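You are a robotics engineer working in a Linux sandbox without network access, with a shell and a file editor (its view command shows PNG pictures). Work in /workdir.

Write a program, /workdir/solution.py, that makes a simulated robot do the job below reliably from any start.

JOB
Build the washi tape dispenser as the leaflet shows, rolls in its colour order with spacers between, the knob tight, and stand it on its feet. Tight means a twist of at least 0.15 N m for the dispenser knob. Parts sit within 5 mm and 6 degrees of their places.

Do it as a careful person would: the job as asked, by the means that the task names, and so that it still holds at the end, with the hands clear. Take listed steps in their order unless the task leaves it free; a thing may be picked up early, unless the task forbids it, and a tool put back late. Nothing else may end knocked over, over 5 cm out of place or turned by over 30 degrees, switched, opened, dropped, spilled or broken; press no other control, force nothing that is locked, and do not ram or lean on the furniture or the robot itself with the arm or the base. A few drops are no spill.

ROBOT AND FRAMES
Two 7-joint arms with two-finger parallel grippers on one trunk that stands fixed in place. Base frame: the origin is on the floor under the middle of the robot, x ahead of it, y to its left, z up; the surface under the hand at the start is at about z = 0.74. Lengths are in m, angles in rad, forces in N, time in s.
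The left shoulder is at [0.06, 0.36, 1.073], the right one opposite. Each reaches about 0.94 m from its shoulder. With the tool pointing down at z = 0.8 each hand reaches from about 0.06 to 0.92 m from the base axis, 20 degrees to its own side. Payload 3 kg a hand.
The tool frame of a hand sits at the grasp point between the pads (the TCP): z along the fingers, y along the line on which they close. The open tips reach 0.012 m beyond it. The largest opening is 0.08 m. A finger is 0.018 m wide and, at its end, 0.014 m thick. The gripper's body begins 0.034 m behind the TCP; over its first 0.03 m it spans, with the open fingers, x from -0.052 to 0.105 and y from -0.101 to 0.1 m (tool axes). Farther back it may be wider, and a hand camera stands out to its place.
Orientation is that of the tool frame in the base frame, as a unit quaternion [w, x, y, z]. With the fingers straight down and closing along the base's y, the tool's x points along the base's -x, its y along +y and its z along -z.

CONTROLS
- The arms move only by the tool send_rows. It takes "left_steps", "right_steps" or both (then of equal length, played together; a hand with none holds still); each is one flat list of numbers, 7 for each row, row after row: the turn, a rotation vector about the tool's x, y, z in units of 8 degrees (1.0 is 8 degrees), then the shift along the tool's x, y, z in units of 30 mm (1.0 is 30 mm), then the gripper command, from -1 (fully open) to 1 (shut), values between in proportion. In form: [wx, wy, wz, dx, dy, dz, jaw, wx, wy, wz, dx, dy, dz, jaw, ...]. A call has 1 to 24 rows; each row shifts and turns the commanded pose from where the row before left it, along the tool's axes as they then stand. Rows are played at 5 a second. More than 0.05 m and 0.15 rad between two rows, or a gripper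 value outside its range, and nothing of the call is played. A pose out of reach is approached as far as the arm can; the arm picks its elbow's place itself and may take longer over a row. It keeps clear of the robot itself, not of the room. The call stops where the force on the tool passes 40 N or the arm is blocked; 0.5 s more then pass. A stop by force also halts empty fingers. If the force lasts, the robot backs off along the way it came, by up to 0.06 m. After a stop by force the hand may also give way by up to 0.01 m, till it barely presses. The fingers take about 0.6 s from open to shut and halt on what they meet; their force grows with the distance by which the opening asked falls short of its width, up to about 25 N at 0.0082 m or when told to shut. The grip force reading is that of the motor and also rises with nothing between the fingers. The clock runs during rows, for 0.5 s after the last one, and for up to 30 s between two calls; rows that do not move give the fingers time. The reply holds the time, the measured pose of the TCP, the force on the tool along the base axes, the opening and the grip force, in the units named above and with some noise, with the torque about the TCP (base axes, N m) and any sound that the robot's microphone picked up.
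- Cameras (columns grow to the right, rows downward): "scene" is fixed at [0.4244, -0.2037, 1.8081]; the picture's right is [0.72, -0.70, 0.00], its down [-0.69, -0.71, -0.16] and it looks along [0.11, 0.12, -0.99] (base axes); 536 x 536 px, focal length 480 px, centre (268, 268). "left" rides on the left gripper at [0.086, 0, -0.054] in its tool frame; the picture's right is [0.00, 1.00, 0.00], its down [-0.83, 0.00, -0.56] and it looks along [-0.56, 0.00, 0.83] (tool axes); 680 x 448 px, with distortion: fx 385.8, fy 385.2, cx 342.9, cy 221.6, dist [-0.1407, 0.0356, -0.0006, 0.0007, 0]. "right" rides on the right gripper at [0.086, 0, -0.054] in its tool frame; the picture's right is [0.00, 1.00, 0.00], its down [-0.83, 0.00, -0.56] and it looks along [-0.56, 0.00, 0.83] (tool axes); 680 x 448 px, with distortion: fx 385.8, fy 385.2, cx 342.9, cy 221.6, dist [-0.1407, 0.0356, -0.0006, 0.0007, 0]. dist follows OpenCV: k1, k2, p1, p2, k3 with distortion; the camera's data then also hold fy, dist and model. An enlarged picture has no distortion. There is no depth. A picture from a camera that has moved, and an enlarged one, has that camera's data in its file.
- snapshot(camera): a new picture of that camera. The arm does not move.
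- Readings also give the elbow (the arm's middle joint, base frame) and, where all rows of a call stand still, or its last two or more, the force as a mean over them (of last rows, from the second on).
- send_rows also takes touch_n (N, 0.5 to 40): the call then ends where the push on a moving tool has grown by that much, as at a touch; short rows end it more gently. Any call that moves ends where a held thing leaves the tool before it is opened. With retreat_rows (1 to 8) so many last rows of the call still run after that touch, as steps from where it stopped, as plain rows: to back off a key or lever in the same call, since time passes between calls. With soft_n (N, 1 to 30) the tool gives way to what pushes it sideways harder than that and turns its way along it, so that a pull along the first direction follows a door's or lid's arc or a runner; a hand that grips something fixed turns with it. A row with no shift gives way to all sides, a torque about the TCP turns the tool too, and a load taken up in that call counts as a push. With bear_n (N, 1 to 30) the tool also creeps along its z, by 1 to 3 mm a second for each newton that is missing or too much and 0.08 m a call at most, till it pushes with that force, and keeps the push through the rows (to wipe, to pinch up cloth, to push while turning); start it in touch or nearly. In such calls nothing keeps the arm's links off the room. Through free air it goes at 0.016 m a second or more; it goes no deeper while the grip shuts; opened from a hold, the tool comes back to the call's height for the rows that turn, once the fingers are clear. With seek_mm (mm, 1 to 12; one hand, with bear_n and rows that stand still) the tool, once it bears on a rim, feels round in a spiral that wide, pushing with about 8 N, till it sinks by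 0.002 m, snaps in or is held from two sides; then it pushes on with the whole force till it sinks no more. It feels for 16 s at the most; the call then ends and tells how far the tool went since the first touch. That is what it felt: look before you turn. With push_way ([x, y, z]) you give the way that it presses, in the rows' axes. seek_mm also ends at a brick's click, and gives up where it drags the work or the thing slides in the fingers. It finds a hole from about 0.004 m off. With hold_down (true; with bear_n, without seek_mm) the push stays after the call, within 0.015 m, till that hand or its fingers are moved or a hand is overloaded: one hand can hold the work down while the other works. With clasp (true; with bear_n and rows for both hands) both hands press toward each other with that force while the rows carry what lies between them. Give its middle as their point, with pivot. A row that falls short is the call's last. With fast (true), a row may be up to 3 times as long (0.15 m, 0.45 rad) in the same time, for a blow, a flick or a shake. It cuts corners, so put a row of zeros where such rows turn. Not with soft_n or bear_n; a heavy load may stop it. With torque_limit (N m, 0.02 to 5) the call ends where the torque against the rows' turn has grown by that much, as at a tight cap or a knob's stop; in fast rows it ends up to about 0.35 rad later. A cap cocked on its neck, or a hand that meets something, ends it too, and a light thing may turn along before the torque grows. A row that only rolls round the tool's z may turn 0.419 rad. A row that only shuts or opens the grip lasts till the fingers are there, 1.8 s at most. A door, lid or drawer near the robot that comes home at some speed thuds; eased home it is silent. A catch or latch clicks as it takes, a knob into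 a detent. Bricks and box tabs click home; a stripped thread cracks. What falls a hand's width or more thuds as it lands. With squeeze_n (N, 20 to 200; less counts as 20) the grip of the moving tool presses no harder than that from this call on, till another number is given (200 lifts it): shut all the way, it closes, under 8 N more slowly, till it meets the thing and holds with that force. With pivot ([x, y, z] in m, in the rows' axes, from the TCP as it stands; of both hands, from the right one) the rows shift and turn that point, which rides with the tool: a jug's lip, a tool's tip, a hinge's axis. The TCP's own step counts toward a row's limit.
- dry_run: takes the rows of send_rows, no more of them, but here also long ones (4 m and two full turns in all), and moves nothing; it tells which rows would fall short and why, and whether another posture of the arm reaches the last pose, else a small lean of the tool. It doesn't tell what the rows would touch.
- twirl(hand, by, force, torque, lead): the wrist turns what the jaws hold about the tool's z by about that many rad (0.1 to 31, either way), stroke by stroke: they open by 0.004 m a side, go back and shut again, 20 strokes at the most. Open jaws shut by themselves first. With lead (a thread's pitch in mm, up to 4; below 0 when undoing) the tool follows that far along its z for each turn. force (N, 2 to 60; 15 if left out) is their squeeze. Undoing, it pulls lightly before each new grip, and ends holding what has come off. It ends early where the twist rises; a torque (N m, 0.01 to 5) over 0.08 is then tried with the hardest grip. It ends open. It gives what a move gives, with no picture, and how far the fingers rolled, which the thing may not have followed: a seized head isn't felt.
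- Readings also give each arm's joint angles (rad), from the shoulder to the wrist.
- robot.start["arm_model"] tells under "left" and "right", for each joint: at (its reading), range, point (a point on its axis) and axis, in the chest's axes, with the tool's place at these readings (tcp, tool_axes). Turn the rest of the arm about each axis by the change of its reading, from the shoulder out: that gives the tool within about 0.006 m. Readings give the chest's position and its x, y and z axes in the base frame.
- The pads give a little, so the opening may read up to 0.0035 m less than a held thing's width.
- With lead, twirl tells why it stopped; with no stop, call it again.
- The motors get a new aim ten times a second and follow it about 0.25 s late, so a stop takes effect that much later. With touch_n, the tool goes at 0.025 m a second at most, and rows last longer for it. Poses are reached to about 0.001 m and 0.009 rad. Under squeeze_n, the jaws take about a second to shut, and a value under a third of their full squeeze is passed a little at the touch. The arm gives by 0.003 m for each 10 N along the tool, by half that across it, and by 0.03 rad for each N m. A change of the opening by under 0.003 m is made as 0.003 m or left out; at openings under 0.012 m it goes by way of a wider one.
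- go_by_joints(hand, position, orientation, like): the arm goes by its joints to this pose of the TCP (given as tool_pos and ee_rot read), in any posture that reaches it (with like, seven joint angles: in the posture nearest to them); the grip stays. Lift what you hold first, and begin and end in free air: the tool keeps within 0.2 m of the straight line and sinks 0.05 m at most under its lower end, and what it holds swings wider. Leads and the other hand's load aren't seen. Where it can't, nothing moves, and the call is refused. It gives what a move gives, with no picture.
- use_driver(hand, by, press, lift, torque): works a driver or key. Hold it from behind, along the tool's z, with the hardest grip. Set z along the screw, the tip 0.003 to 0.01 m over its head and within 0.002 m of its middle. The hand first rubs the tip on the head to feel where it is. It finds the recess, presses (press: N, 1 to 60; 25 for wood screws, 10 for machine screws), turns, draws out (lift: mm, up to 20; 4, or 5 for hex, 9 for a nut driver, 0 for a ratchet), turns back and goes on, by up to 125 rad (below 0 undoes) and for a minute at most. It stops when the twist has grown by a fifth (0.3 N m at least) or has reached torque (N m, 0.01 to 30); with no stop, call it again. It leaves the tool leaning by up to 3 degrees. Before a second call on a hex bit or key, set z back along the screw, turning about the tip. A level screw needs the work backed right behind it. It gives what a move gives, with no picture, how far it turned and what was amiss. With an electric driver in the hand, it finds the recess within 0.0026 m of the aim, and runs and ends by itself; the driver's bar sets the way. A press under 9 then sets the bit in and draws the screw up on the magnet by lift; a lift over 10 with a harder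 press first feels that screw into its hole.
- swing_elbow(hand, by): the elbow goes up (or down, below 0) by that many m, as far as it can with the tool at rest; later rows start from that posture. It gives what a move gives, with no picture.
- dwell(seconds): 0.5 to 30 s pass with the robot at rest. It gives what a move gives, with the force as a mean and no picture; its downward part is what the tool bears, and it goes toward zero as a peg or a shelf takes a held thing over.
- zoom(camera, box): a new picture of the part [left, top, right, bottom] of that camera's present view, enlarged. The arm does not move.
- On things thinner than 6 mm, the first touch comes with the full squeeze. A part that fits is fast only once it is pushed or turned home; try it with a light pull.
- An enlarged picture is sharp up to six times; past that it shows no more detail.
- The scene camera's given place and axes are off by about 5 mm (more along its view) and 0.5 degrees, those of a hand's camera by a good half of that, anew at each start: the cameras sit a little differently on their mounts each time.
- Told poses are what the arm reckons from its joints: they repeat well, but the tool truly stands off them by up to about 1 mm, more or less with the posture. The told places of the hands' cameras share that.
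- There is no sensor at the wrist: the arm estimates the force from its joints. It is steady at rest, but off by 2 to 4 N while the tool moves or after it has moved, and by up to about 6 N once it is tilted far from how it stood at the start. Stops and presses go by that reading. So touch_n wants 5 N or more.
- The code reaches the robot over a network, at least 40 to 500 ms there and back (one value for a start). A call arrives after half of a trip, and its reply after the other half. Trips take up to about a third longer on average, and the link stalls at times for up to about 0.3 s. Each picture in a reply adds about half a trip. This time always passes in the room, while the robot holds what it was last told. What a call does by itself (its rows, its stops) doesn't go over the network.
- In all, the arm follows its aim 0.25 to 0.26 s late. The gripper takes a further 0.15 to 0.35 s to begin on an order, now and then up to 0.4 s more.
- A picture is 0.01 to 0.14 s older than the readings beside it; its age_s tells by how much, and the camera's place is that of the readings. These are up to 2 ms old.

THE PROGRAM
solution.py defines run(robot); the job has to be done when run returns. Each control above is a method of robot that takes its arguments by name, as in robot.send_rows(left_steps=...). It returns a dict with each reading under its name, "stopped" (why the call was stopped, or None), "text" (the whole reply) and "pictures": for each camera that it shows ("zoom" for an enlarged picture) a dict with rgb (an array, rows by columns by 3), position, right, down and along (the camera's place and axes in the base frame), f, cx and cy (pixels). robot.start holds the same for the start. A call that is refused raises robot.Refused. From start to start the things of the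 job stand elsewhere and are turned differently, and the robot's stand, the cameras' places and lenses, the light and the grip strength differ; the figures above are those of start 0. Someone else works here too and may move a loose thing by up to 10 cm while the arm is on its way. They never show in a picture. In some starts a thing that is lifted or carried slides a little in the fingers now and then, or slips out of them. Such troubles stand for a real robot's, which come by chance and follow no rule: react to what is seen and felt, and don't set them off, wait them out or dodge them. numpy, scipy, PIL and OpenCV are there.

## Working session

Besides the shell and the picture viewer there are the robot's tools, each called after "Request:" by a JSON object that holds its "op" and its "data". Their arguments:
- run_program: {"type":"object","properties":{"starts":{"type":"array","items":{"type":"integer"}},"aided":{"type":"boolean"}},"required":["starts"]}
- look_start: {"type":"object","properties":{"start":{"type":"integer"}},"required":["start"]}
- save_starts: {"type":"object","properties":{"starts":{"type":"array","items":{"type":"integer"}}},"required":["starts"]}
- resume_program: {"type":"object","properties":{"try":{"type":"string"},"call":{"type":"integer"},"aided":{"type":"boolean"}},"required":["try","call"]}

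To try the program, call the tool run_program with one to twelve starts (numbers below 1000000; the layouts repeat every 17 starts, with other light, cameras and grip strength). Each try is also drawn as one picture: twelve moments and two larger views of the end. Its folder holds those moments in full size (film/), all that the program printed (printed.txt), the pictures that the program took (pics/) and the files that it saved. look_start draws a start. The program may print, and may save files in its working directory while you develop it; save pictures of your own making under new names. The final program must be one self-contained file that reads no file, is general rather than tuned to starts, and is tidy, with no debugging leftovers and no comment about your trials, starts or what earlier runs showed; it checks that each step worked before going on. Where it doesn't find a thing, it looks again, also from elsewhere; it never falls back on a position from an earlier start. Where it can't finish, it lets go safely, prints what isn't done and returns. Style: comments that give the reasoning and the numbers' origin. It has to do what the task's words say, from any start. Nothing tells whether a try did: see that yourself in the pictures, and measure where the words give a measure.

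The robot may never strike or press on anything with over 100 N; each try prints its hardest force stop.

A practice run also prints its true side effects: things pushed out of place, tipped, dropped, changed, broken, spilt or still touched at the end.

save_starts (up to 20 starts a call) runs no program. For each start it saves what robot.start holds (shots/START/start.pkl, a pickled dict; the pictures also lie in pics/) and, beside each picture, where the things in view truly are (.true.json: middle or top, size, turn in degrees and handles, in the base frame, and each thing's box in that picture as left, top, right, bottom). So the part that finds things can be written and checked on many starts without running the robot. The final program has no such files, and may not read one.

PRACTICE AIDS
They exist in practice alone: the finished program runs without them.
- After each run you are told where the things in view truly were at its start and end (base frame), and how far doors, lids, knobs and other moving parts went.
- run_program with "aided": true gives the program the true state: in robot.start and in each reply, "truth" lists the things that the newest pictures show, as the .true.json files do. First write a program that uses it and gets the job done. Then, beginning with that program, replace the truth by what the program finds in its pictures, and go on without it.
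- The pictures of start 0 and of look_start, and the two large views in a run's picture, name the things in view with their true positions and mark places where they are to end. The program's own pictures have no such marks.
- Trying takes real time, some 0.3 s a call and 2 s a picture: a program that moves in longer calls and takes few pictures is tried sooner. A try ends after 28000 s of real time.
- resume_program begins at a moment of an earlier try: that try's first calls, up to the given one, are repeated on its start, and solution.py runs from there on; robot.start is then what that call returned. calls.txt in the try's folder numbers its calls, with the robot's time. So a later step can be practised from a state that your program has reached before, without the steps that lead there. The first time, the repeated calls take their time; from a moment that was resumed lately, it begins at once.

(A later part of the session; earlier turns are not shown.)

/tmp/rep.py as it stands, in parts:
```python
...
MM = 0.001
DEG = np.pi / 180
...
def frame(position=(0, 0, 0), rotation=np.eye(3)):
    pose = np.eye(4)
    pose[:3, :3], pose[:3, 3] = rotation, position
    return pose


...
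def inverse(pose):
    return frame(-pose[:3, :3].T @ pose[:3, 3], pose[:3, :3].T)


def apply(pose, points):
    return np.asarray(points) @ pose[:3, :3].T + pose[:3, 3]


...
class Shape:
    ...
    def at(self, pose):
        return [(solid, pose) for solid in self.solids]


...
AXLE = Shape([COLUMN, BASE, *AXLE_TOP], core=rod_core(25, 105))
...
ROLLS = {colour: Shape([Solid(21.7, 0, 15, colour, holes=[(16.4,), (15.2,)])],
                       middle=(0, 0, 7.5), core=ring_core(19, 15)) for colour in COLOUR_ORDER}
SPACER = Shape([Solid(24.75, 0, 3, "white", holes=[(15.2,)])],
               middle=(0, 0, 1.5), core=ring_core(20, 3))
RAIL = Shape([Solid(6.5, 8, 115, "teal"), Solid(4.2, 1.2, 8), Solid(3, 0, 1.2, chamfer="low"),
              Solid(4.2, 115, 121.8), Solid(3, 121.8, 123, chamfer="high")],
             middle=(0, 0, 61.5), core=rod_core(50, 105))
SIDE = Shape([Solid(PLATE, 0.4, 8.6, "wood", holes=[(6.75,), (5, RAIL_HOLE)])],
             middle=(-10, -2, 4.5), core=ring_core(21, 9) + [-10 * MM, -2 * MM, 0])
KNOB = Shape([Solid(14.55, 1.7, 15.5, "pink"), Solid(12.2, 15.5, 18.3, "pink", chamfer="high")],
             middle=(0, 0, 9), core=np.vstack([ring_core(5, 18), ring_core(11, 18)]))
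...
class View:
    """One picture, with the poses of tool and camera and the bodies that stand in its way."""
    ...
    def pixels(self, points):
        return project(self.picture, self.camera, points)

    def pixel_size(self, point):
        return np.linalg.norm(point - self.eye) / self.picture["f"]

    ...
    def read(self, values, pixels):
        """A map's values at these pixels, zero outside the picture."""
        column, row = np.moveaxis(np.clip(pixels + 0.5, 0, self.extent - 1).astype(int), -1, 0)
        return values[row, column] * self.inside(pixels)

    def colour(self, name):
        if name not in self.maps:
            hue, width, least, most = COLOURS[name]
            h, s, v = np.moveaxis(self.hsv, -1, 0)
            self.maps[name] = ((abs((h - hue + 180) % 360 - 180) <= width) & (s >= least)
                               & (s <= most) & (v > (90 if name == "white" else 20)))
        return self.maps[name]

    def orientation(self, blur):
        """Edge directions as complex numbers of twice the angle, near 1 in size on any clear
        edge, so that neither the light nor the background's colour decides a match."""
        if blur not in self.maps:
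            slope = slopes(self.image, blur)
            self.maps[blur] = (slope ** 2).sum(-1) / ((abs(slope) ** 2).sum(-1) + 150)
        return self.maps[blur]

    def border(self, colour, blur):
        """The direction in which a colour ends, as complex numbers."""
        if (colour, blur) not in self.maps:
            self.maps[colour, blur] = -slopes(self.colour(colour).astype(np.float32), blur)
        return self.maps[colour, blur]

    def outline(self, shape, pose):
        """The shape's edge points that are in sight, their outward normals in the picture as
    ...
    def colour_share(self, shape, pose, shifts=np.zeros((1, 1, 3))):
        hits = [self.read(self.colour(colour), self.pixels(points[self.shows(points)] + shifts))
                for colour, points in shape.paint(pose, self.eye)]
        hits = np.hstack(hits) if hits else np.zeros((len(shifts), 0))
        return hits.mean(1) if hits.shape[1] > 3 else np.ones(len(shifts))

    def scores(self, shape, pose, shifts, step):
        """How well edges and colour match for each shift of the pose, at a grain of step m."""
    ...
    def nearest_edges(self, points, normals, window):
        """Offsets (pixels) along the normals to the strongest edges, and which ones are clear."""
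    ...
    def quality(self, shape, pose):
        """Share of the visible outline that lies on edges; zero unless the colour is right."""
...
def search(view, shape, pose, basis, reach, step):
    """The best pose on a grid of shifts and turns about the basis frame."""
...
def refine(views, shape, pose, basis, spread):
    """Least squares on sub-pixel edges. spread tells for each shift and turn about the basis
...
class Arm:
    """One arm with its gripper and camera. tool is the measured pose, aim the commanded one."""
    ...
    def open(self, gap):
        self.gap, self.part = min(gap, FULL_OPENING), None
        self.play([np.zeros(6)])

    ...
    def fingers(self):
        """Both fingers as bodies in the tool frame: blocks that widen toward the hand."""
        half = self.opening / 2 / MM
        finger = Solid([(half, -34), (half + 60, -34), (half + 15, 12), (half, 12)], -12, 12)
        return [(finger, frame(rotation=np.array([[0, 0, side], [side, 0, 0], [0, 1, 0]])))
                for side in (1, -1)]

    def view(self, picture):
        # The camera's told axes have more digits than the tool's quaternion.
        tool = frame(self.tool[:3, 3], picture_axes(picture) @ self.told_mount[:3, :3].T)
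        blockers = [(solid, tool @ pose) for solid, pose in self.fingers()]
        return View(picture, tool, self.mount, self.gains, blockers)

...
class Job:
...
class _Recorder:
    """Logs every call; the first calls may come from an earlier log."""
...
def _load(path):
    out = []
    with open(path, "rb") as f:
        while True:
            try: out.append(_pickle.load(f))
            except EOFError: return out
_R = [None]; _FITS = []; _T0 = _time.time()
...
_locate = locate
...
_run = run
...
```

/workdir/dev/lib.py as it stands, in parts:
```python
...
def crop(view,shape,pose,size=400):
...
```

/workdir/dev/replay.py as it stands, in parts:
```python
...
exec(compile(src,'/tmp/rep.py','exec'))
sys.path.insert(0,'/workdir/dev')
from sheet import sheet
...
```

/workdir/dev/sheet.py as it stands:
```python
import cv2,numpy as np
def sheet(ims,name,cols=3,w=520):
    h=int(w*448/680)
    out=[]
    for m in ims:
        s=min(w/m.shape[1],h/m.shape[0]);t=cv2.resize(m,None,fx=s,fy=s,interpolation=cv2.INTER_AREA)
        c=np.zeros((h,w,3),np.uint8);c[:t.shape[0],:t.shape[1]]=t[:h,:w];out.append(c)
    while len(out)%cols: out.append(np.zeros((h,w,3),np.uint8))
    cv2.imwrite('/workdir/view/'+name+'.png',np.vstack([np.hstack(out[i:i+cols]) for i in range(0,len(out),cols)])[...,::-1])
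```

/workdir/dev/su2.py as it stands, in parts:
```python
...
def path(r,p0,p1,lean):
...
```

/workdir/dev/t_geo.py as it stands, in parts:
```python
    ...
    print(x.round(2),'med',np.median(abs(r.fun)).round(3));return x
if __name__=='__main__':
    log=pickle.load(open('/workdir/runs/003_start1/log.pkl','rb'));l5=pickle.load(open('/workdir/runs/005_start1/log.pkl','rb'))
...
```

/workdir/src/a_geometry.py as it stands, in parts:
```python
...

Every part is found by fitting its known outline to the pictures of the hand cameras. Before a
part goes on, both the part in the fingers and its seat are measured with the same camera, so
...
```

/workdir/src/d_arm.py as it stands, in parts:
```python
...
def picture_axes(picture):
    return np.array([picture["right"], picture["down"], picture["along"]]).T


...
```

View /workdir/view/rep2.png

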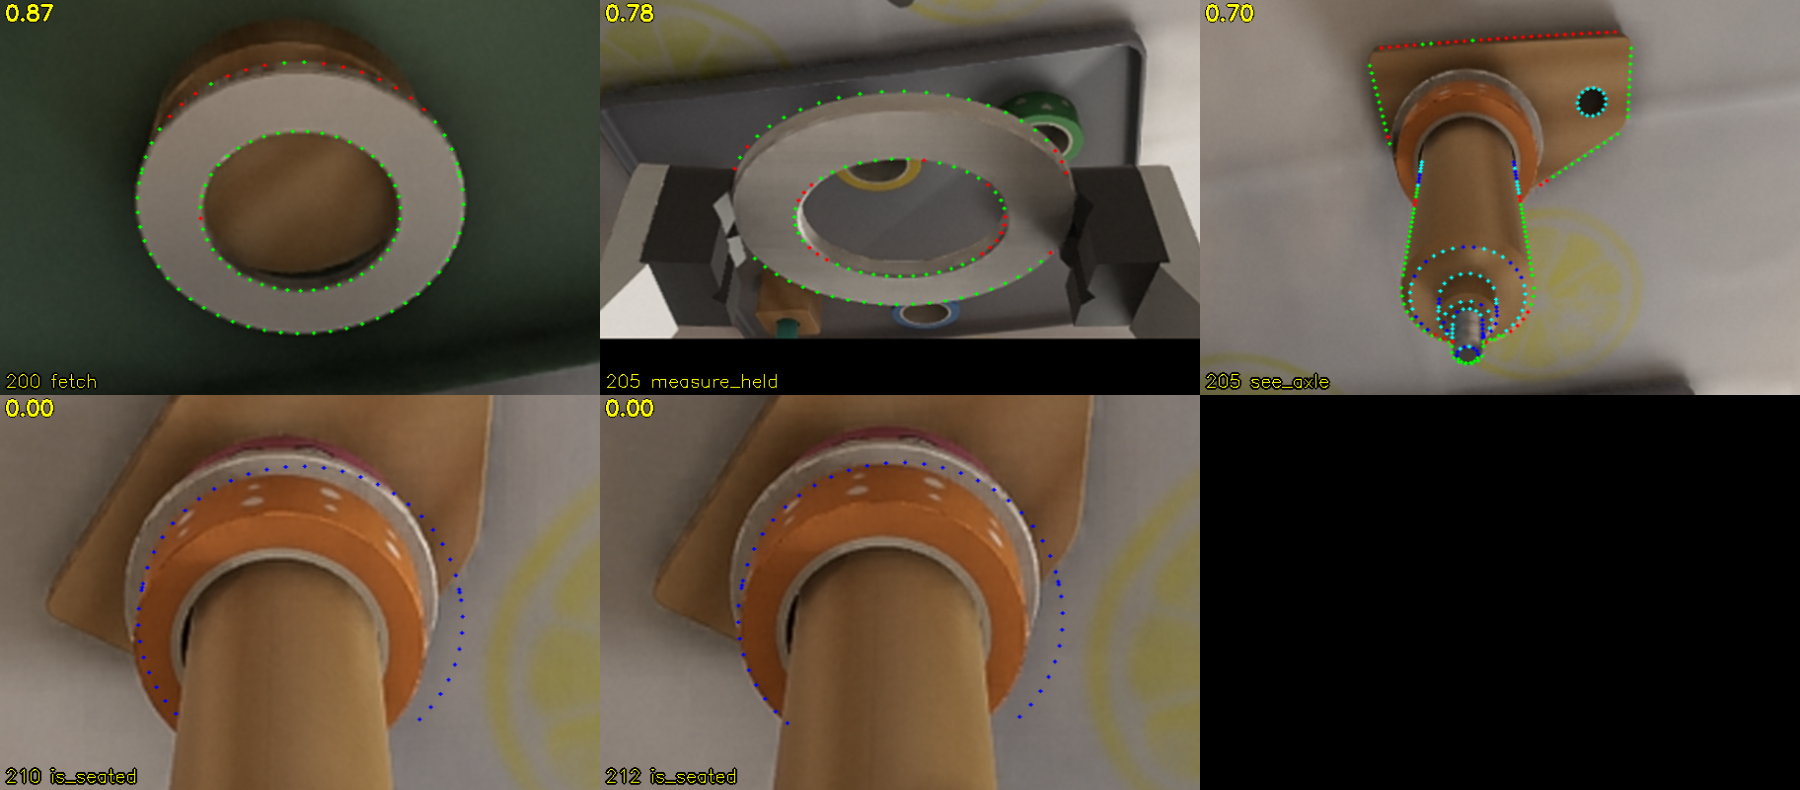

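```bash
cd /workdir && cat > dev/pics.py <<'EOF'
"""dev: pics.py RUN a-b,c : sheet of recorded pictures"""
import sys,pickle,cv2,numpy as np
sys.path.insert(0,'/workdir/dev')
from sheet import sheet
def load(run):
    out=[]
    with open(f'/workdir/runs/{run}/rec.pkl','rb') as f:
        while True:
            try: out.append(pickle.load(f))
            except EOFError: return out
if __name__=='__main__':
    L=load(sys.argv[1]); rng=[tuple(map(int,w.split('-'))) for w in sys.argv[2].split(',')]
    ims=[]
    for n,(name,kw,r) in enumerate(L):
        if any(a[0]<=n<=a[-1] for a in rng):
            for k,p in r.get('pictures',{}).items():
                im=cv2.imdecode(p['rgb'],1); cv2.putText(im,f'{n} {k}',(5,22),0,.7,(0,0,0),4);cv2.putText(im,f'{n} {k}',(5,22),0,.7,(255,255,0),2); ims.append(im)
    print(len(ims)); sheet(ims[:12],'pics',3 if len(ims)>4 else 2,600 if len(ims)>4 else 680)
EOF
python dev/pics.py 012_start3 205-216; ls runs/012_start3/film; python - <<'EOF'
import sys; sys.path.insert(0,'/workdir/dev')
from pics import load
L=load('012_start3')
for n in list(range(204,211))+list(range(145,150))+list(range(106,110)):
    r=L[n][2]; print(n,L[n][0],r.get('right_tool_pos'),r.get('right_ft_force'),r.get('right_moment'),r.get('right_opening'),r['stopped'])
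print([t for t in L[214][2]['truth'] if 'spacer disc' in t['name']])
EOF
```

```text
4
00_0s.png
01_24s.png
02_50s.png
03_67s.png
04_91s.png
05_118s.png
06_149s.png
07_189s.png
08_239s.png
09_283s.png
10_352s.png
11_430s.png
204 send_rows [0.6537, -0.0357, 0.9184] [-2.5, 0.1, -0.3] [0.11, -0.41, -0.09] 0.0489 None
205 snapshot None None None None None
206 send_rows [0.6522, -0.0445, 0.8673] [-1.0, -1.7, 1.0] [0.27, -0.18, 0.16] 0.0489 None
207 send_rows [0.6521, -0.0443, 0.8577] [-1.5, -1.1, 0.8] [0.28, -0.23, -0.06] 0.0483 stopped in row 6 (right hand): the force on the tool changed by as much as was asked; the commanded pose now lies on the row's line, as far along as the tool got
208 send_rows [0.6525, -0.0444, 0.8585] [-1.3, -0.6, 0.3] [0.21, -0.24, -0.01] 0.0634 None
209 send_rows [0.6338, -0.0555, 0.9356] [-1.0, -1.2, -0.1] [0.27, -0.27, 0.09] 0.0634 None
210 zoom None None None None None
145 send_rows [0.6546, -0.0316, 0.9164] [-0.6, 0.2, 0.7] [0.03, -0.27, 0.07] 0.0487 None
146 snapshot None None None None None
147 send_rows [0.6527, -0.0424, 0.8646] [-0.3, -0.8, 0.8] [0.12, -0.12, 0.03] 0.0487 None
148 send_rows [0.6534, -0.0422, 0.8583] [-0.6, -0.7, 0.7] [0.18, -0.12, -0.02] 0.0485 stopped in row 5 (right hand): the force on the tool changed by as much as was asked; the commanded pose now lies on the row's line, as far along as the tool got
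149 send_rows [0.7158, -0.2315, 0.7955] [-1.9, -1.2, 0.1] [0.29, -0.17, -0.06] 0.0485 None
106 send_rows [0.6533, -0.0368, 0.9157] [-0.2, -0.1, 0.5] [0.07, -0.04, 0.12] 0.0491 None
107 snapshot None None None None None
108 send_rows [0.6509, -0.0468, 0.863] [-1.7, -0.7, -1.0] [0.24, -0.21, 0.07] 0.0491 None
109 send_rows [0.6516, -0.046, 0.8577] [-0.8, -0.2, 0.8] [0.15, -0.23, 0.02] 0.0489 stopped in row 5 (right hand): the force on the tool changed by as much as was asked; the commanded pose now lies on the row's line, as far along as the tool got
[{'name': 'spacer disc', 'centre': [0.651, -0.05, 0.765], 'size': [0.05, 0.05, 0.003], 'yaw': -22.0, 'tilt': 0, 'foot_top_z': [0.764, 0.767]}, {'name': 'spacer disc', 'centre': [0.629, -0.306, 0.753], 'size': [0.05, 0.05, 0.003], 'yaw': -94.0, 'tilt': 0, 'foot_top_z': [0.752, 0.755]}, {'name': 'spacer disc', 'centre': [0.623, -0.386, 0.753], 'size': [0.05, 0.05, 0.003], 'yaw': -94.0, 'tilt': 0, 'foot_top_z': [0.752, 0.755]}, {'name': 'spacer disc', 'centre': [0.652, -0.046, 0.852], 'size': [0.05, 0.05, 0.003], 'yaw': -84.0, 'tilt': 37, 'foot_top_z': [0.831, 0.873]}, {'name': 'spacer disc', 'centre': [0.709, -0.312, 0.753], 'size': [0.05, 0.05, 0.003], 'yaw': -94.0, 'tilt': 0, 'foot_top_z': [0.752, 0.755]}]
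```

View /workdir/view/pics.png

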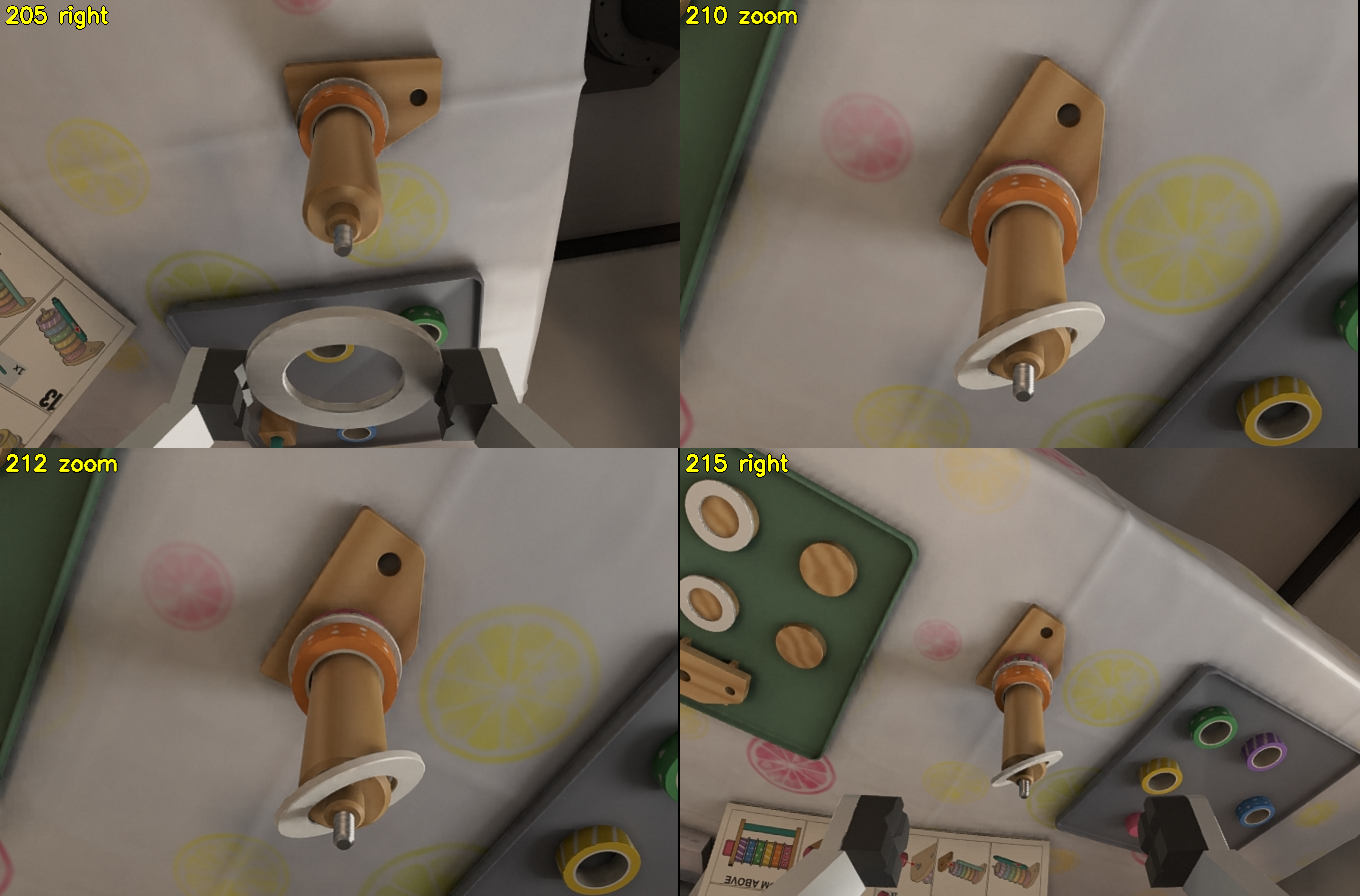

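```bash
cd /workdir && cat > dev/collect.py <<'EOF'
"""dev: collect.py RUN : replays a run and stores every locate call with its inputs and the truth"""
import sys,glob,os,io,contextlib,pickle
run_name=sys.argv[1]
src=open(f'/workdir/runs/{run_name}/solution.py').read()
exec(compile(src,'/tmp/rep.py','exec'))
log=_load(f'/workdir/runs/{run_name}/rec.pkl')
_R[0]=_Recorder(None,log,10**6)
out=[];_loc=locate;J=[]
_init=Job.__init__
def init(s,r): _init(s,r);J.append(s)
Job.__init__=init
def locate(view,shape,pose,reach,spread,basis=None):
    fit,q=_locate(view,shape,pose,reach,spread,basis)
    c=_sys._getframe(1); c=c.f_back if c.f_code.co_name=="locate_resting" else c
    if c.f_code.co_name!='find':
        job=J[0]; arm=min(job.arms,key=lambda a:np.linalg.norm(a.tool[:3,3]-view.tool[:3,3]))
        name=[k for k,v in dict(ROLLS,spacer=SPACER,rail=RAIL,side=SIDE,knob=KNOB,axle=AXLE).items() if v.solids[0] is shape.solids[0]]
        out.append(dict(n=_R[0].n,caller=c.f_code.co_name,shape=name[0] if name else None,side=arm.side,tool=view.tool,mount=arm.mount,told=arm.told_mount,rise=arm.rise,gains=arm.gains,opening=arm.opening,
            guess=pose,fit=fit,q=q,truth=_R[0].truth,fitted=len(job.fitted),part=arm.part and arm.part.name,held=None if arm.held is None else arm.held.copy(),axle=job.axle))
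    return fit,q
try:
    with contextlib.redirect_stdout(io.StringIO()): _run(_R[0])
except SystemExit as e: print(e)
pickle.dump(out,open(f'/workdir/runs/{run_name}/fits.pkl','wb'));print(len(out))
EOF
(python dev/collect.py 012_start3 & python dev/collect.py 012_start2; wait)
cat >> dev/lib.py <<'EOF'
from pics import load as load_log
SHAPES=dict(ROLLS,spacer=SPACER,rail=RAIL,side=SIDE,knob=KNOB,axle=AXLE)
_logs={}
def cases(run,caller=None,shape=None):
    """yields (record, view) of a collected run"""
    if run not in _logs: _logs[run]=load_log(run)
    L=_logs[run];seen=set()
    for r in pickle.load(open(f'/workdir/runs/{run}/fits.pkl','rb')):
        if caller and r['caller']!=caller or shape and r['shape'] not in shape or (r['n'],r['shape']) in seen: continue
        seen.add((r['n'],r['shape']))
        n=r['n']
        while not L[n][2].get('pictures'): n-=1
        p=dict(list(L[n][2]['pictures'].values())[0]);p['rgb']=cv2.imdecode(p['rgb'],1)
        a=Arm.__new__(Arm);a.opening=r['opening']
        yield r,View(p,r['tool'],r['mount'],r['gains'],[(s,r['tool']@T) for s,T in a.fingers()])
def true_of(r,point):
    return min(r['truth'],key=lambda t:np.linalg.norm(np.array(t['centre'])-point))
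EOF
cat > dev/t1.py <<'EOF'
from lib import *
ims=[]
for r,v in cases('012_start3','measure_held',['spacer']):
    if r['n'] not in (72,95): continue
    for nm,pose in (('guess',r['guess']),('fit',r['fit'])):
        P,N,seen=v.outline(SPACER,pose)
        for blur in (2,5):
            u=v.pixels(P)
            print(r['n'],nm,blur,(v.read(v.orientation(blur),u)*N.conj()**2).real.mean().round(2),(v.read(v.border('white',blur),u)*N.conj()).real.mean().round(2),v.colour_share(SPACER,pose).round(2))
    ims+=[crop(v,SPACER,r['guess']),np.dstack([v.colour('white')*np.uint8(255)]*3),np.dstack([(abs(v.orientation(2))*255).astype(np.uint8)]*3)]
sheet(ims,'t1',3,600)
EOF
cd dev && python t1.py
```

```text
116
152
72 guess 2 0.66 0.23 [0.96]
72 guess 5 0.7 0.34 [0.96]
72 fit 2 0.17 0.05 [0.82]
72 fit 5 0.39 0.19 [0.82]
95 guess 2 0.72 0.3 [0.93]
95 guess 5 0.71 0.37 [0.93]
95 fit 2 0.34 0.07 [0.93]
95 fit 5 0.56 0.24 [0.93]
```

View /workdir/view/t1.png

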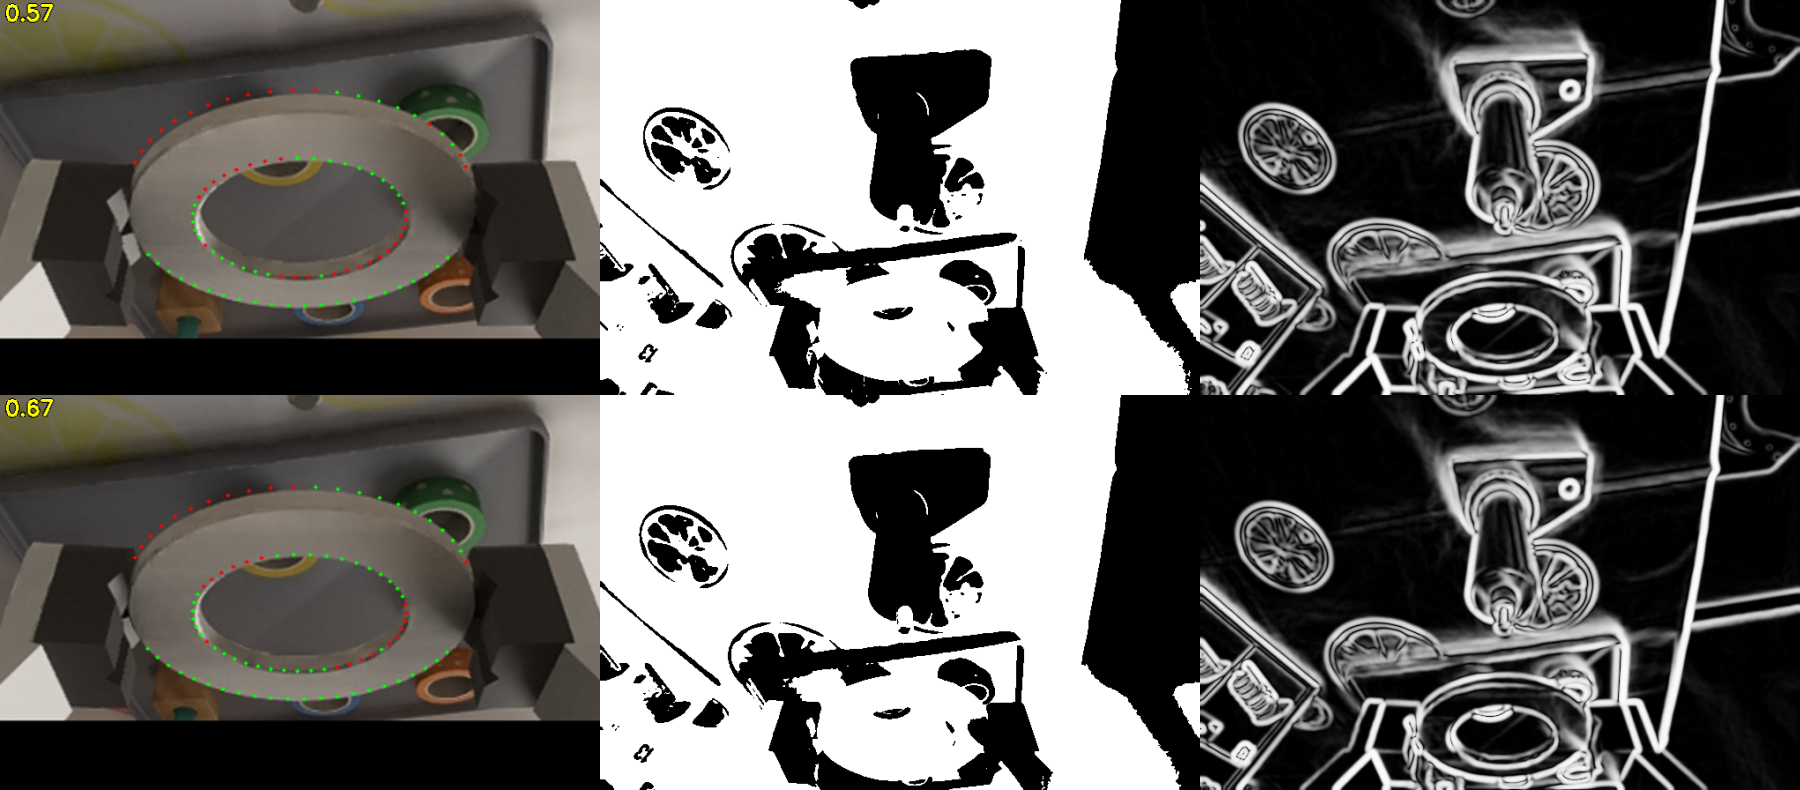

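```bash
cd /workdir && cat > dev/t1.py <<'EOF'
from lib import *
ims=[]
for r,v in cases('012_start3','measure_held',['spacer']):
    if r['n'] not in (72,95): continue
    pose=r['guess'];basis=v.tool;reach=np.array([4*MM,0,4*MM,2*DEG,6*DEG,0])
    def show(tag,p): 
        h=inverse(v.tool)@p; print(tag,(h[:3,3]*1e3).round(2),np.degrees(h[:2,2]).round(1),v.quality(SPACER,p).round(2),v.scores(SPACER,p,np.zeros((1,3)),MM).round(2),v.scores(SPACER,p,np.zeros((1,3)),3*MM).round(2))
    show('guess',pose); print(v.pixel_size(pose[:3,3]))
    for step in (3*MM,MM):
        before=apply(inverse(pose),basis[:3,3])
        pose=search(v,SPACER,pose,basis,reach,step); basis=frame(apply(pose,before),basis[:3,:3])
        reach=np.minimum(reach,np.repeat([step,1.3*step/SPACER.size],3)); show('search',pose)
    pose=refine([v],SPACER,pose,basis,[2*MM,.5*MM,1.5*MM,1.5*DEG,4*DEG,0]); show('refine',pose); show('fit',r['fit'])
EOF
cd dev && python t1.py
```

```text
guess [ 0.3  -0.01  7.92] [-0.   0.1] 0.57 [1.28] [1.42]
0.0002729384187557683
search [ 0.3  -0.01  7.92] [-0.   0.1] 0.57 [1.28] [1.42]
search [-0.7  -0.01  7.92] [-0.   0.1] 0.71 [1.39] [1.43]
refine [-0.05  0.62  5.59] [0. 0.] 0.14 [0.55] [0.91]
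fit [-0.05  0.62  5.59] [0. 0.] 0.14 [0.55] [0.91]
guess [-0.41 -0.03  6.37] [0.1 0.2] 0.67 [1.39] [1.46]
0.00027229229700635374
search [ 1.59 -0.03  4.37] [0.1 0.2] 0.46 [1.35] [1.46]
search [ 0.59 -0.03  5.37] [0.1 0.2] 0.76 [1.5] [1.5]
refine [ 0.19 -0.31  4.09] [-1.5  1.6] 0.13 [0.78] [1.17]
fit [ 0.19 -0.31  4.09] [-1.5  1.6] 0.13 [0.78] [1.17]
```

```bash
cd /workdir && cat > dev/t1.py <<'EOF'
from lib import *
ims=[]
for r,v in cases('012_start3','measure_held',['spacer']):
    if r['n'] not in (72,): continue
    pose=v.tool@frame([-.0007,0,.00792],(inverse(v.tool)@r['guess'])[:3,:3])
    P,N,_=v.outline(SPACER,pose)
    o,c=v.nearest_edges(P,N,4.4);print(np.round(o*N,1)[c],c.mean())
    ne=v.nearest_edges
    def f(P,N,w):
        o,c=ne(P,N,w);print(w,np.median((o*N).imag[c]),np.median(abs(o[c])),c.mean(),v.pixels(P).mean(0));return o,c
    v.nearest_edges=f
    p=refine([v],SPACER,pose,v.tool,[2*MM,.5*MM,1.5*MM,1.5*DEG,4*DEG,0]);print(inverse(v.tool)@p)
EOF
cd dev && python t1.py
```

```text
[ 3.6-1.4j  3.3-2.j   2.6-2.2j  2.2-2.6j  1.6-2.3j  1.2-2.4j  0.9-2.3j  0.5-1.8j  0.3-1.4j  0.2-1.4j  0.1-1.1j -0. -0.5j -0. -0.1j  0. +0.2j  0.1+0.5j  0.3+0.7j  0.4+0.8j  0.5+0.9j  0.7+0.8j
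  0.7+0.6j  0.7+0.5j  0.3+0.2j -0. +0.j   0. -0.j   0. -0.1j  0. -0.1j  0. -0.1j  0. -0.1j  0. -0.3j -0. -0.4j -0. -0.3j -0.1-0.4j -0.1-0.6j -0.2-0.6j -0.2-0.6j -0.2-0.6j -0.2-0.5j -0.2-0.3j
 -0.2-0.2j  0. +0.j   0.3-0.3j  0.1-0.2j  0.1-0.1j  0.1-0.1j  0.8-1.7j  0. -0.1j -0. +0.1j -0. +0.1j -0. +0.1j -0. +0.1j  0. +0.j   0. +0.1j  0. +0.1j  0. +0.1j  0.1+0.2j  0.2+0.4j  0.3+0.4j
  0.6+0.7j  0.8+0.7j  1.4+0.9j  2. +0.7j  2.5+0.2j  2.9-0.5j  1.8-0.8j  1.9-1.4j  1.6-1.8j  1.4-2.1j  1.1-2.3j  0.8-2.1j  0.5-2.1j  0.3-1.7j  0.1-1.1j -0. -0.8j -0. -0.5j -0. -0.2j  0.1+0.4j
  0.1+0.2j  0.5+0.9j  1. +1.4j  1.6+1.6j  2.2+1.5j  2.9+1.1j  0.8+0.1j  0.7-0.1j  0.5-0.2j  0.2-0.2j  0.1-0.1j  1.6-2.j   1.2-2.1j] 1.0
4.413128819114319 -0.09727592453035441 0.6130893340173875 1.0 [341.8805 378.4511]
2.9743962200422702 -0.42162635242298596 2.2183075012703357 0.3870967741935484 [337.6686 392.0337]
2.0597852382390953 -0.23140441940403522 1.172922619846537 0.32222222222222224 [342.0129 381.8604]
[[-0.7376 -0.6747  0.033   0.0005]
 [-0.6749  0.7376 -0.0067  0.0001]
 [-0.0203 -0.0275 -0.9999  0.008 ]
 [ 0.      0.      0.      1.    ]]
```

```bash
cd /workdir && cat > dev/t1.py <<'EOF'
from lib import *
ims=[]
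for r,v in cases('012_start3','measure_held',['spacer']):
    if r['n'] not in (72,): continue
    pose=v.tool@frame([-.0007,0,.00792],(inverse(v.tool)@r['guess'])[:3,:3])
    ol=v.outline;poses=[]
    def f(s,p):
        h=inverse(v.tool)@p;print((h[:3,3]*1e3).round(2),np.degrees(h[:2,2]));poses.append(p);return ol(s,p)
    v.outline=f
    p=refine([v],SPACER,pose,v.tool,[2*MM,.5*MM,1.5*MM,1.5*DEG,4*DEG,0]);v.outline=ol
    ims=[crop(v,SPACER,q) for q in poses+[p]]
sheet(ims,'t1',2,700)
EOF
cd dev && python t1.py
```

```text
[-0.7   0.    7.92] [-0.0563  0.1047]
[-1.62  0.99  4.52] [0.0227 0.8134]
[0.34 0.29 6.16] [0.5071 0.2501]
```

View /workdir/view/t1.png

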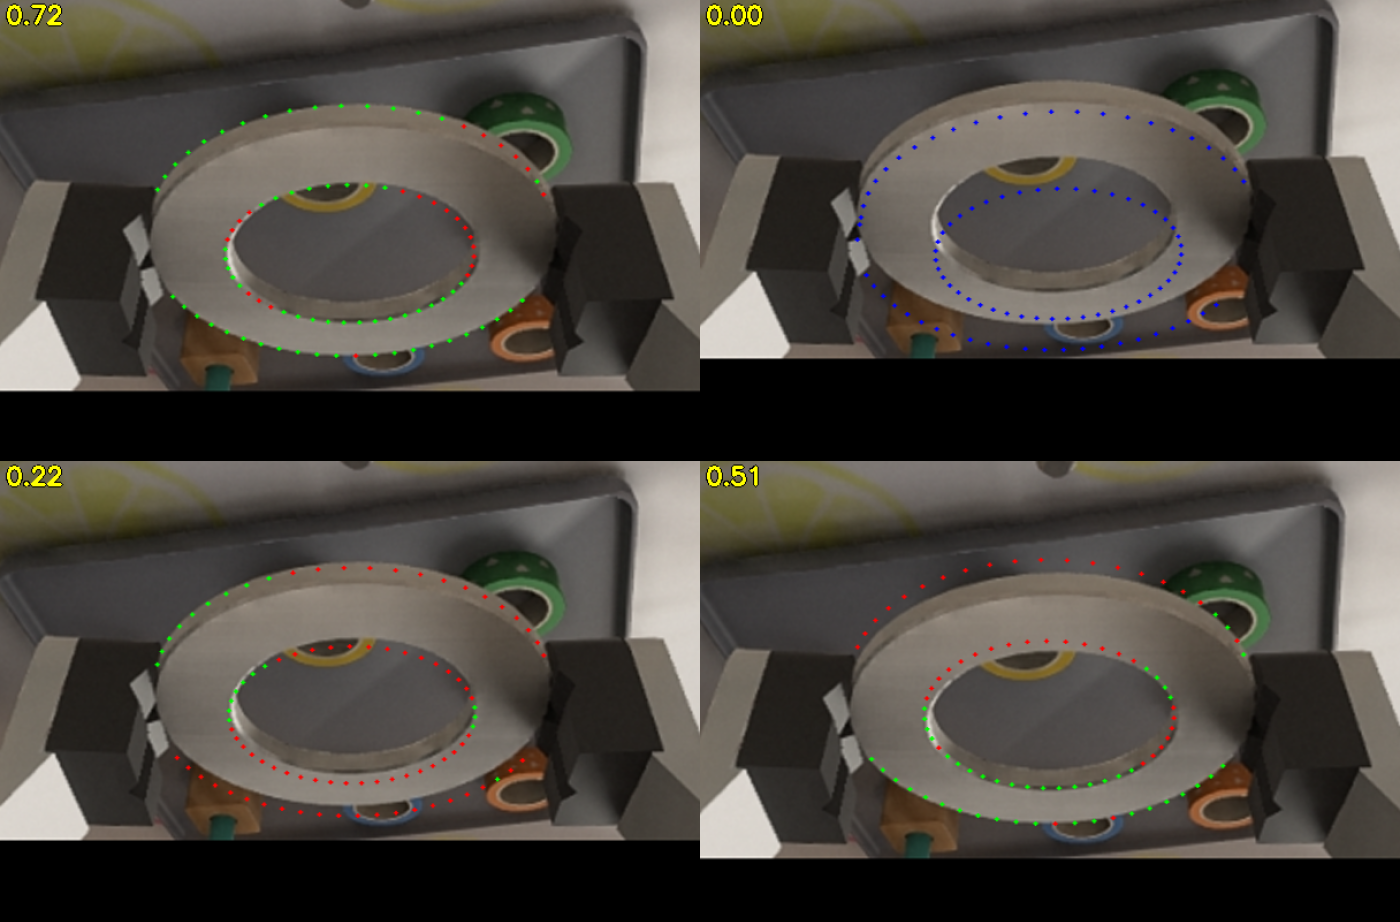

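```bash
cd /workdir && cat > dev/sub.py <<'EOF'
def sub(f,a,b):
    f='/workdir/src/'+f
    s=open(f).read(); assert s.count(a)==1,(f,a,s.count(a)); open(f,'w').write(s.replace(a,b))
EOF
cd dev && python - <<'EOF'
from sub import sub
sub('d_arm.py','''    return np.array([picture["right"], picture["down"], picture["along"]]).T
''','''    """The camera's axes, made exactly square again after their rounding."""
    axes = np.array([picture["right"], picture["down"], picture["along"]]).T
    return Rotation.from_matrix(axes).as_matrix()
''')
EOF
cat >> lib.py <<'EOF'
def ortho(T): return frame(T[:3,3],Rotation.from_matrix(T[:3,:3]).as_matrix())
_cases=cases
def cases(*a,**k):
    for r,v in _cases(*a,**k):
        for key in ('tool','mount','guess','fit','held'):
            if r[key] is not None: r[key]=ortho(r[key])
        yield r,View(v.picture,r['tool'],r['mount'],r['gains'],[(s,ortho(T)) for s,T in v.blockers])
EOF
cat > t1.py <<'EOF'
from lib import *
ims=[]
for run in ('012_start3','012_start2'):
  for r,v in cases(run,'measure_held'):
    sh=SHAPES[r['shape']]
    spin = 0 if sh.round else 1.5 * DEG
    p,q=locate(v,sh,r['guess'],[4*MM,0,4*MM,2*DEG,6*DEG,0],[2*MM,.5*MM,1.5*MM,1.5*DEG,4*DEG,spin],v.tool)
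    h=inverse(v.tool)@p;g=inverse(v.tool)@r['guess'];t=true_of(r,apply(p,sh.middle))
    print(run[-1],r['n'],r['side'],r['shape'],'q %.2f'%q,'vs grasp',((apply(h,sh.middle)-apply(g,sh.middle))*1e3).round(1),np.degrees(h[:2,2]).round(1),'vs truth (tool axes)',((apply(p,sh.middle)-t['centre'])@v.tool[:3,:3]*1e3).round(1),t['tilt'])
    ims.append(crop(v,sh,p))
sheet(ims[::3][:12],'t1',3,600)
EOF
python t1.py
```

```text
3 46 left pink q 0.77 vs grasp [ 0.2  0.2 -0. ] [-0.1 -0.3] vs truth (tool axes) [ 0.9  0.9 -1.8] 0
3 59 right spacer q 0.90 vs grasp [ 0.5  0.4 -0.2] [-0.4  0.1] vs truth (tool axes) [ 0.8  0.7 -1.7] 0
3 72 right spacer q 0.93 vs grasp [-0.2  0.5 -0.4] [-0.2  1.1] vs truth (tool axes) [ 0.5  1.  -1.5] 1
3 83 right spacer q 0.90 vs grasp [ 0.2  0.4 -0.1] [-0.2  0.2] vs truth (tool axes) [ 0.5 -0.1 -1.3] 0
3 95 right spacer q 0.91 vs grasp [-0.1  0.5 -0.4] [-0.1  0.7] vs truth (tool axes) [ 0.3  0.9 -1.3] 0
3 107 right spacer q 0.95 vs grasp [-1.3  0.5 -1. ] [-0.1  0.3] vs truth (tool axes) [ 0.8  0.8 -1.7] 0
3 120 right spacer q 0.94 vs grasp [-1.2  0.5 -0. ] [-0.4  0.1] vs truth (tool axes) [ 0.8  0.2 -2.4] 0
3 133 left orange q 0.76 vs grasp [-0.1  0.1  0.4] [-0.2 -0.3] vs truth (tool axes) [ 0.7  1.5 -1.6] 0
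3 146 right spacer q 0.90 vs grasp [ 0.3  0.4 -0.4] [-0.4  0.1] vs truth (tool axes) [ 0.4 -0.2 -1.7] 0
3 159 right spacer q 0.91 vs grasp [0.4 0.4 0. ] [-0.3  0.1] vs truth (tool axes) [ 0.4  0.2 -2.3] 0
3 170 right spacer q 0.90 vs grasp [ 0.5  0.2 -0.4] [-0.5 -0.1] vs truth (tool axes) [ 0.6  0.6 -1.3] 0
3 183 right spacer q 0.89 vs grasp [ 0.7  0.4 -0.4] [-0.3  0.1] vs truth (tool axes) [ 0.2  0.6 -1.9] 0
3 194 right spacer q 0.88 vs grasp [ 0.7  0.4 -0.7] [-0.2  0.7] vs truth (tool axes) [ 0.7  0.7 -1.9] 1
3 205 right spacer q 0.88 vs grasp [ 0.5  0.4 -0.4] [-0.3  0.2] vs truth (tool axes) [ 0.5 -0.1 -1.7] 0
2 48 left pink q 0.78 vs grasp [0.2 0.2 0.1] [-0.5 -0.1] vs truth (tool axes) [ 0.9  0.2 -1.9] 0
2 61 right spacer q 0.88 vs grasp [ 0.7  0.3 -0.1] [-0.1 -0.2] vs truth (tool axes) [ 0.5  0.3 -0.4] 0
2 72 right spacer q 0.88 vs grasp [ 0.6  0.3 -0.3] [-0.2  0.1] vs truth (tool axes) [ 1.5 -0.1 -1.1] 0
2 94 left orange q 0.75 vs grasp [0.1 0.2 1.4] [-0.4  0.2] vs truth (tool axes) [ 1.1  0.1 -2.4] 0
2 107 right spacer q 0.94 vs grasp [0.3 0.3 0.2] [-0.1  0.1] vs truth (tool axes) [ 0.7 -0.2 -0. ] 0
2 120 left yellow q 0.74 vs grasp [0.1 0.2 0.4] [-0.1 -0.1] vs truth (tool axes) [ 0.9  0.  -1.9] 0
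2 133 right spacer q 0.92 vs grasp [ 0.2  0.3 -0.5] [-0.2  0.2] vs truth (tool axes) [ 0.5  0.5 -1. ] 0
2 146 left green q 0.80 vs grasp [-0.   0.2  0.2] [-0.2  0.2] vs truth (tool axes) [ 1.2  0.1 -2.4] 0
2 159 right spacer q 0.96 vs grasp [ 0.1  0.3 -0.2] [-0.1  0. ] vs truth (tool axes) [ 0.9 -0.1 -0.9] 0
2 172 left blue q 0.74 vs grasp [0.2 0.2 0.5] [-0.1 -0.2] vs truth (tool axes) [ 0.7  0.1 -1.4] 0
2 185 right spacer q 0.95 vs grasp [ 0.1  0.3 -0. ] [ 0.1 -0. ] vs truth (tool axes) [ 0.6  0.4 -0.5] 0
2 198 left purple q 0.77 vs grasp [-0.4  0.2 -0.2] [-0.2  0.1] vs truth (tool axes) [ 0.4 -0.3 -2.3] 0
2 210 left rail q 0.94 vs grasp [ 0.8  0.4 -0.4] [-0.4 -0.2] vs truth (tool axes) [ 0.3  0.2 -2. ] 0
2 213 left rail q 0.93 vs grasp [0.5 0.3 0.1] [-0.3 -0.2] vs truth (tool axes) [ 1.2 -0.6 -1.4] 0
2 229 right side q 0.91 vs grasp [-0.1  0.4  0.2] [ 0.2 -0. ] vs truth (tool axes) [-3.7 -1.2 -0.9] 0
2 244 right side q 0.88 vs grasp [-0.3  0.4  0.4] [ 0.2 -0.1] vs truth (tool axes) [-2.9 -0.5 -0.4] 0
2 255 right side q 0.88 vs grasp [-0.9  0.3  0.7] [ 0.2 -0.1] vs truth (tool axes) [-2.7  0.7 -0.1] 0
2 270 right side q 0.88 vs grasp [0.  0.4 0.5] [0.2 0. ] vs truth (tool axes) [-1.9  0.3 -0.2] 0
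2 283 right side q 0.83 vs grasp [-0.5  0.4  0. ] [0.2 0. ] vs truth (tool axes) [-2.6  0.2 -0.2] 0
2 299 right side q 0.93 vs grasp [-0.3  0.4  0.1] [0.  0.1] vs truth (tool axes) [-2.3 -0.4 -0.1] 0
2 312 right side q 0.84 vs grasp [ 0.2  0.3 -0.3] [0.2 0.1] vs truth (tool axes) [-3.1 -0.  -0.2] 0
2 323 right side q 0.93 vs grasp [0.1 0.4 0.1] [0.1 0. ] vs truth (tool axes) [-1.8  0.7 -0.8] 0
```

```bash
cd /workdir/dev && cat > t2.py <<'EOF'
from lib import *
import collections
res=collections.defaultdict(list)
for run in ('012_start3','012_start2'):
  for caller in ('calibrate','fetch','is_seated'):
   for r,v in cases(run,caller):
    if r['shape'] not in list(ROLLS)+['spacer'] or r['q']<.6: continue
    sh=SHAPES[r['shape']];kind='spacer' if sh is SPACER else 'roll'
    p=r['fit'].copy()
    if caller=='is_seated':
        z=r['guess'][2,3];v.blockers+=AXLE.at(r['axle'])
    else: z=.752 if kind=='spacer' else .744
    m=apply(p,sh.middle);d=m-v.eye;p[:3,3]+=d*(z-p[2,3])/d[2];p[:3,:3]=np.eye(3)
    p=refine([v],sh,p,frame(p[:3,3]),[2*MM,2*MM,0,0,0,0])
    P,N,_=v.outline(sh,p);L=apply(inverse(p),P);rad=np.hypot(L[:,0],L[:,1])/MM
    size=v.pixel_size(P.mean(0))
    o,c=v.nearest_edges(P,N,max(1.5,.6*MM/size))
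    out=np.c_[L[:,:2],0*L[:,0]]/(rad[:,None]*MM)
    rate=((v.pixels(P+out*1e-4)-v.pixels(P))@[1,1j]*N.conj()).real*10
    for R in np.unique(rad.round(1)):
        k=c&(abs(rad-R)<.06)&(abs(rate)>.85*abs(rate).max())&(L[:,2]>sh.solids[0].high-1e-5)
        if k.sum()>5: res[kind,R,caller,run[-1]].append((R+np.mean(o[k]/rate[k]),np.linalg.norm(P.mean(0)-v.eye)))
for k in sorted(res): a=np.array(res[k]);print(k,len(a),'R %.2f +- %.2f  dist %.2f'%(np.median(a[:,0]),a[:,0].std(),a[:,1].mean()))
EOF
python t2.py
```

```text
('roll', np.float64(15.2), 'calibrate', '2') 36 R 15.14 +- 0.24  dist 0.30
('roll', np.float64(15.2), 'calibrate', '3') 36 R 15.03 +- 0.24  dist 0.30
('roll', np.float64(15.2), 'fetch', '2') 7 R 15.43 +- 0.11  dist 0.15
('roll', np.float64(15.2), 'fetch', '3') 2 R 15.14 +- 0.03  dist 0.15
('roll', np.float64(15.2), 'is_seated', '2') 1 R 14.87 +- 0.00  dist 0.25
('roll', np.float64(15.2), 'is_seated', '3') 1 R 15.03 +- 0.00  dist 0.25
('roll', np.float64(16.4), 'calibrate', '2') 35 R 15.64 +- 0.47  dist 0.30
('roll', np.float64(16.4), 'calibrate', '3') 36 R 15.97 +- 0.51  dist 0.30
('roll', np.float64(16.4), 'fetch', '2') 7 R 16.68 +- 0.21  dist 0.15
('roll', np.float64(16.4), 'fetch', '3') 2 R 16.70 +- 0.03  dist 0.15
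('roll', np.float64(16.4), 'is_seated', '2') 6 R 16.41 +- 0.06  dist 0.21
('roll', np.float64(16.4), 'is_seated', '3') 2 R 16.44 +- 0.04  dist 0.25
('roll', np.float64(21.7), 'calibrate', '2') 32 R 22.12 +- 0.15  dist 0.31
('roll', np.float64(21.7), 'calibrate', '3') 36 R 21.88 +- 0.08  dist 0.30
('roll', np.float64(21.7), 'fetch', '2') 7 R 22.19 +- 0.03  dist 0.15
('roll', np.float64(21.7), 'fetch', '3') 2 R 22.10 +- 0.03  dist 0.15
('roll', np.float64(21.7), 'is_seated', '2') 6 R 22.11 +- 0.20  dist 0.21
('roll', np.float64(21.7), 'is_seated', '3') 2 R 22.11 +- 0.01  dist 0.25
('spacer', np.float64(15.2), 'calibrate', '2') 6 R 14.93 +- 0.08  dist 0.32
('spacer', np.float64(15.2), 'calibrate', '3') 6 R 15.09 +- 0.13  dist 0.29
('spacer', np.float64(15.2), 'fetch', '2') 6 R 15.07 +- 0.04  dist 0.15
('spacer', np.float64(15.2), 'fetch', '3') 12 R 15.18 +- 0.04  dist 0.15
('spacer', np.float64(15.2), 'is_seated', '2') 4 R 15.19 +- 0.02  dist 0.21
('spacer', np.float64(24.7), 'calibrate', '2') 6 R 24.87 +- 0.08  dist 0.32
('spacer', np.float64(24.7), 'calibrate', '3') 6 R 25.27 +- 0.10  dist 0.29
('spacer', np.float64(24.7), 'fetch', '2') 6 R 24.96 +- 0.04  dist 0.15
('spacer', np.float64(24.7), 'fetch', '3') 12 R 25.10 +- 0.05  dist 0.15
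('spacer', np.float64(24.7), 'is_seated', '2') 5 R 24.97 +- 0.10  dist 0.21
('spacer', np.float64(24.7), 'is_seated', '3') 1 R 24.91 +- 0.00  dist 0.24
('spacer', np.float64(24.8), 'calibrate', '2') 6 R 24.97 +- 0.08  dist 0.32
('spacer', np.float64(24.8), 'calibrate', '3') 6 R 25.37 +- 0.10  dist 0.29
('spacer', np.float64(24.8), 'fetch', '2') 6 R 25.06 +- 0.04  dist 0.15
('spacer', np.float64(24.8), 'fetch', '3') 12 R 25.20 +- 0.05  dist 0.15
('spacer', np.float64(24.8), 'is_seated', '2') 5 R 25.07 +- 0.10  dist 0.21
('spacer', np.float64(24.8), 'is_seated', '3') 1 R 25.01 +- 0.00  dist 0.24
```

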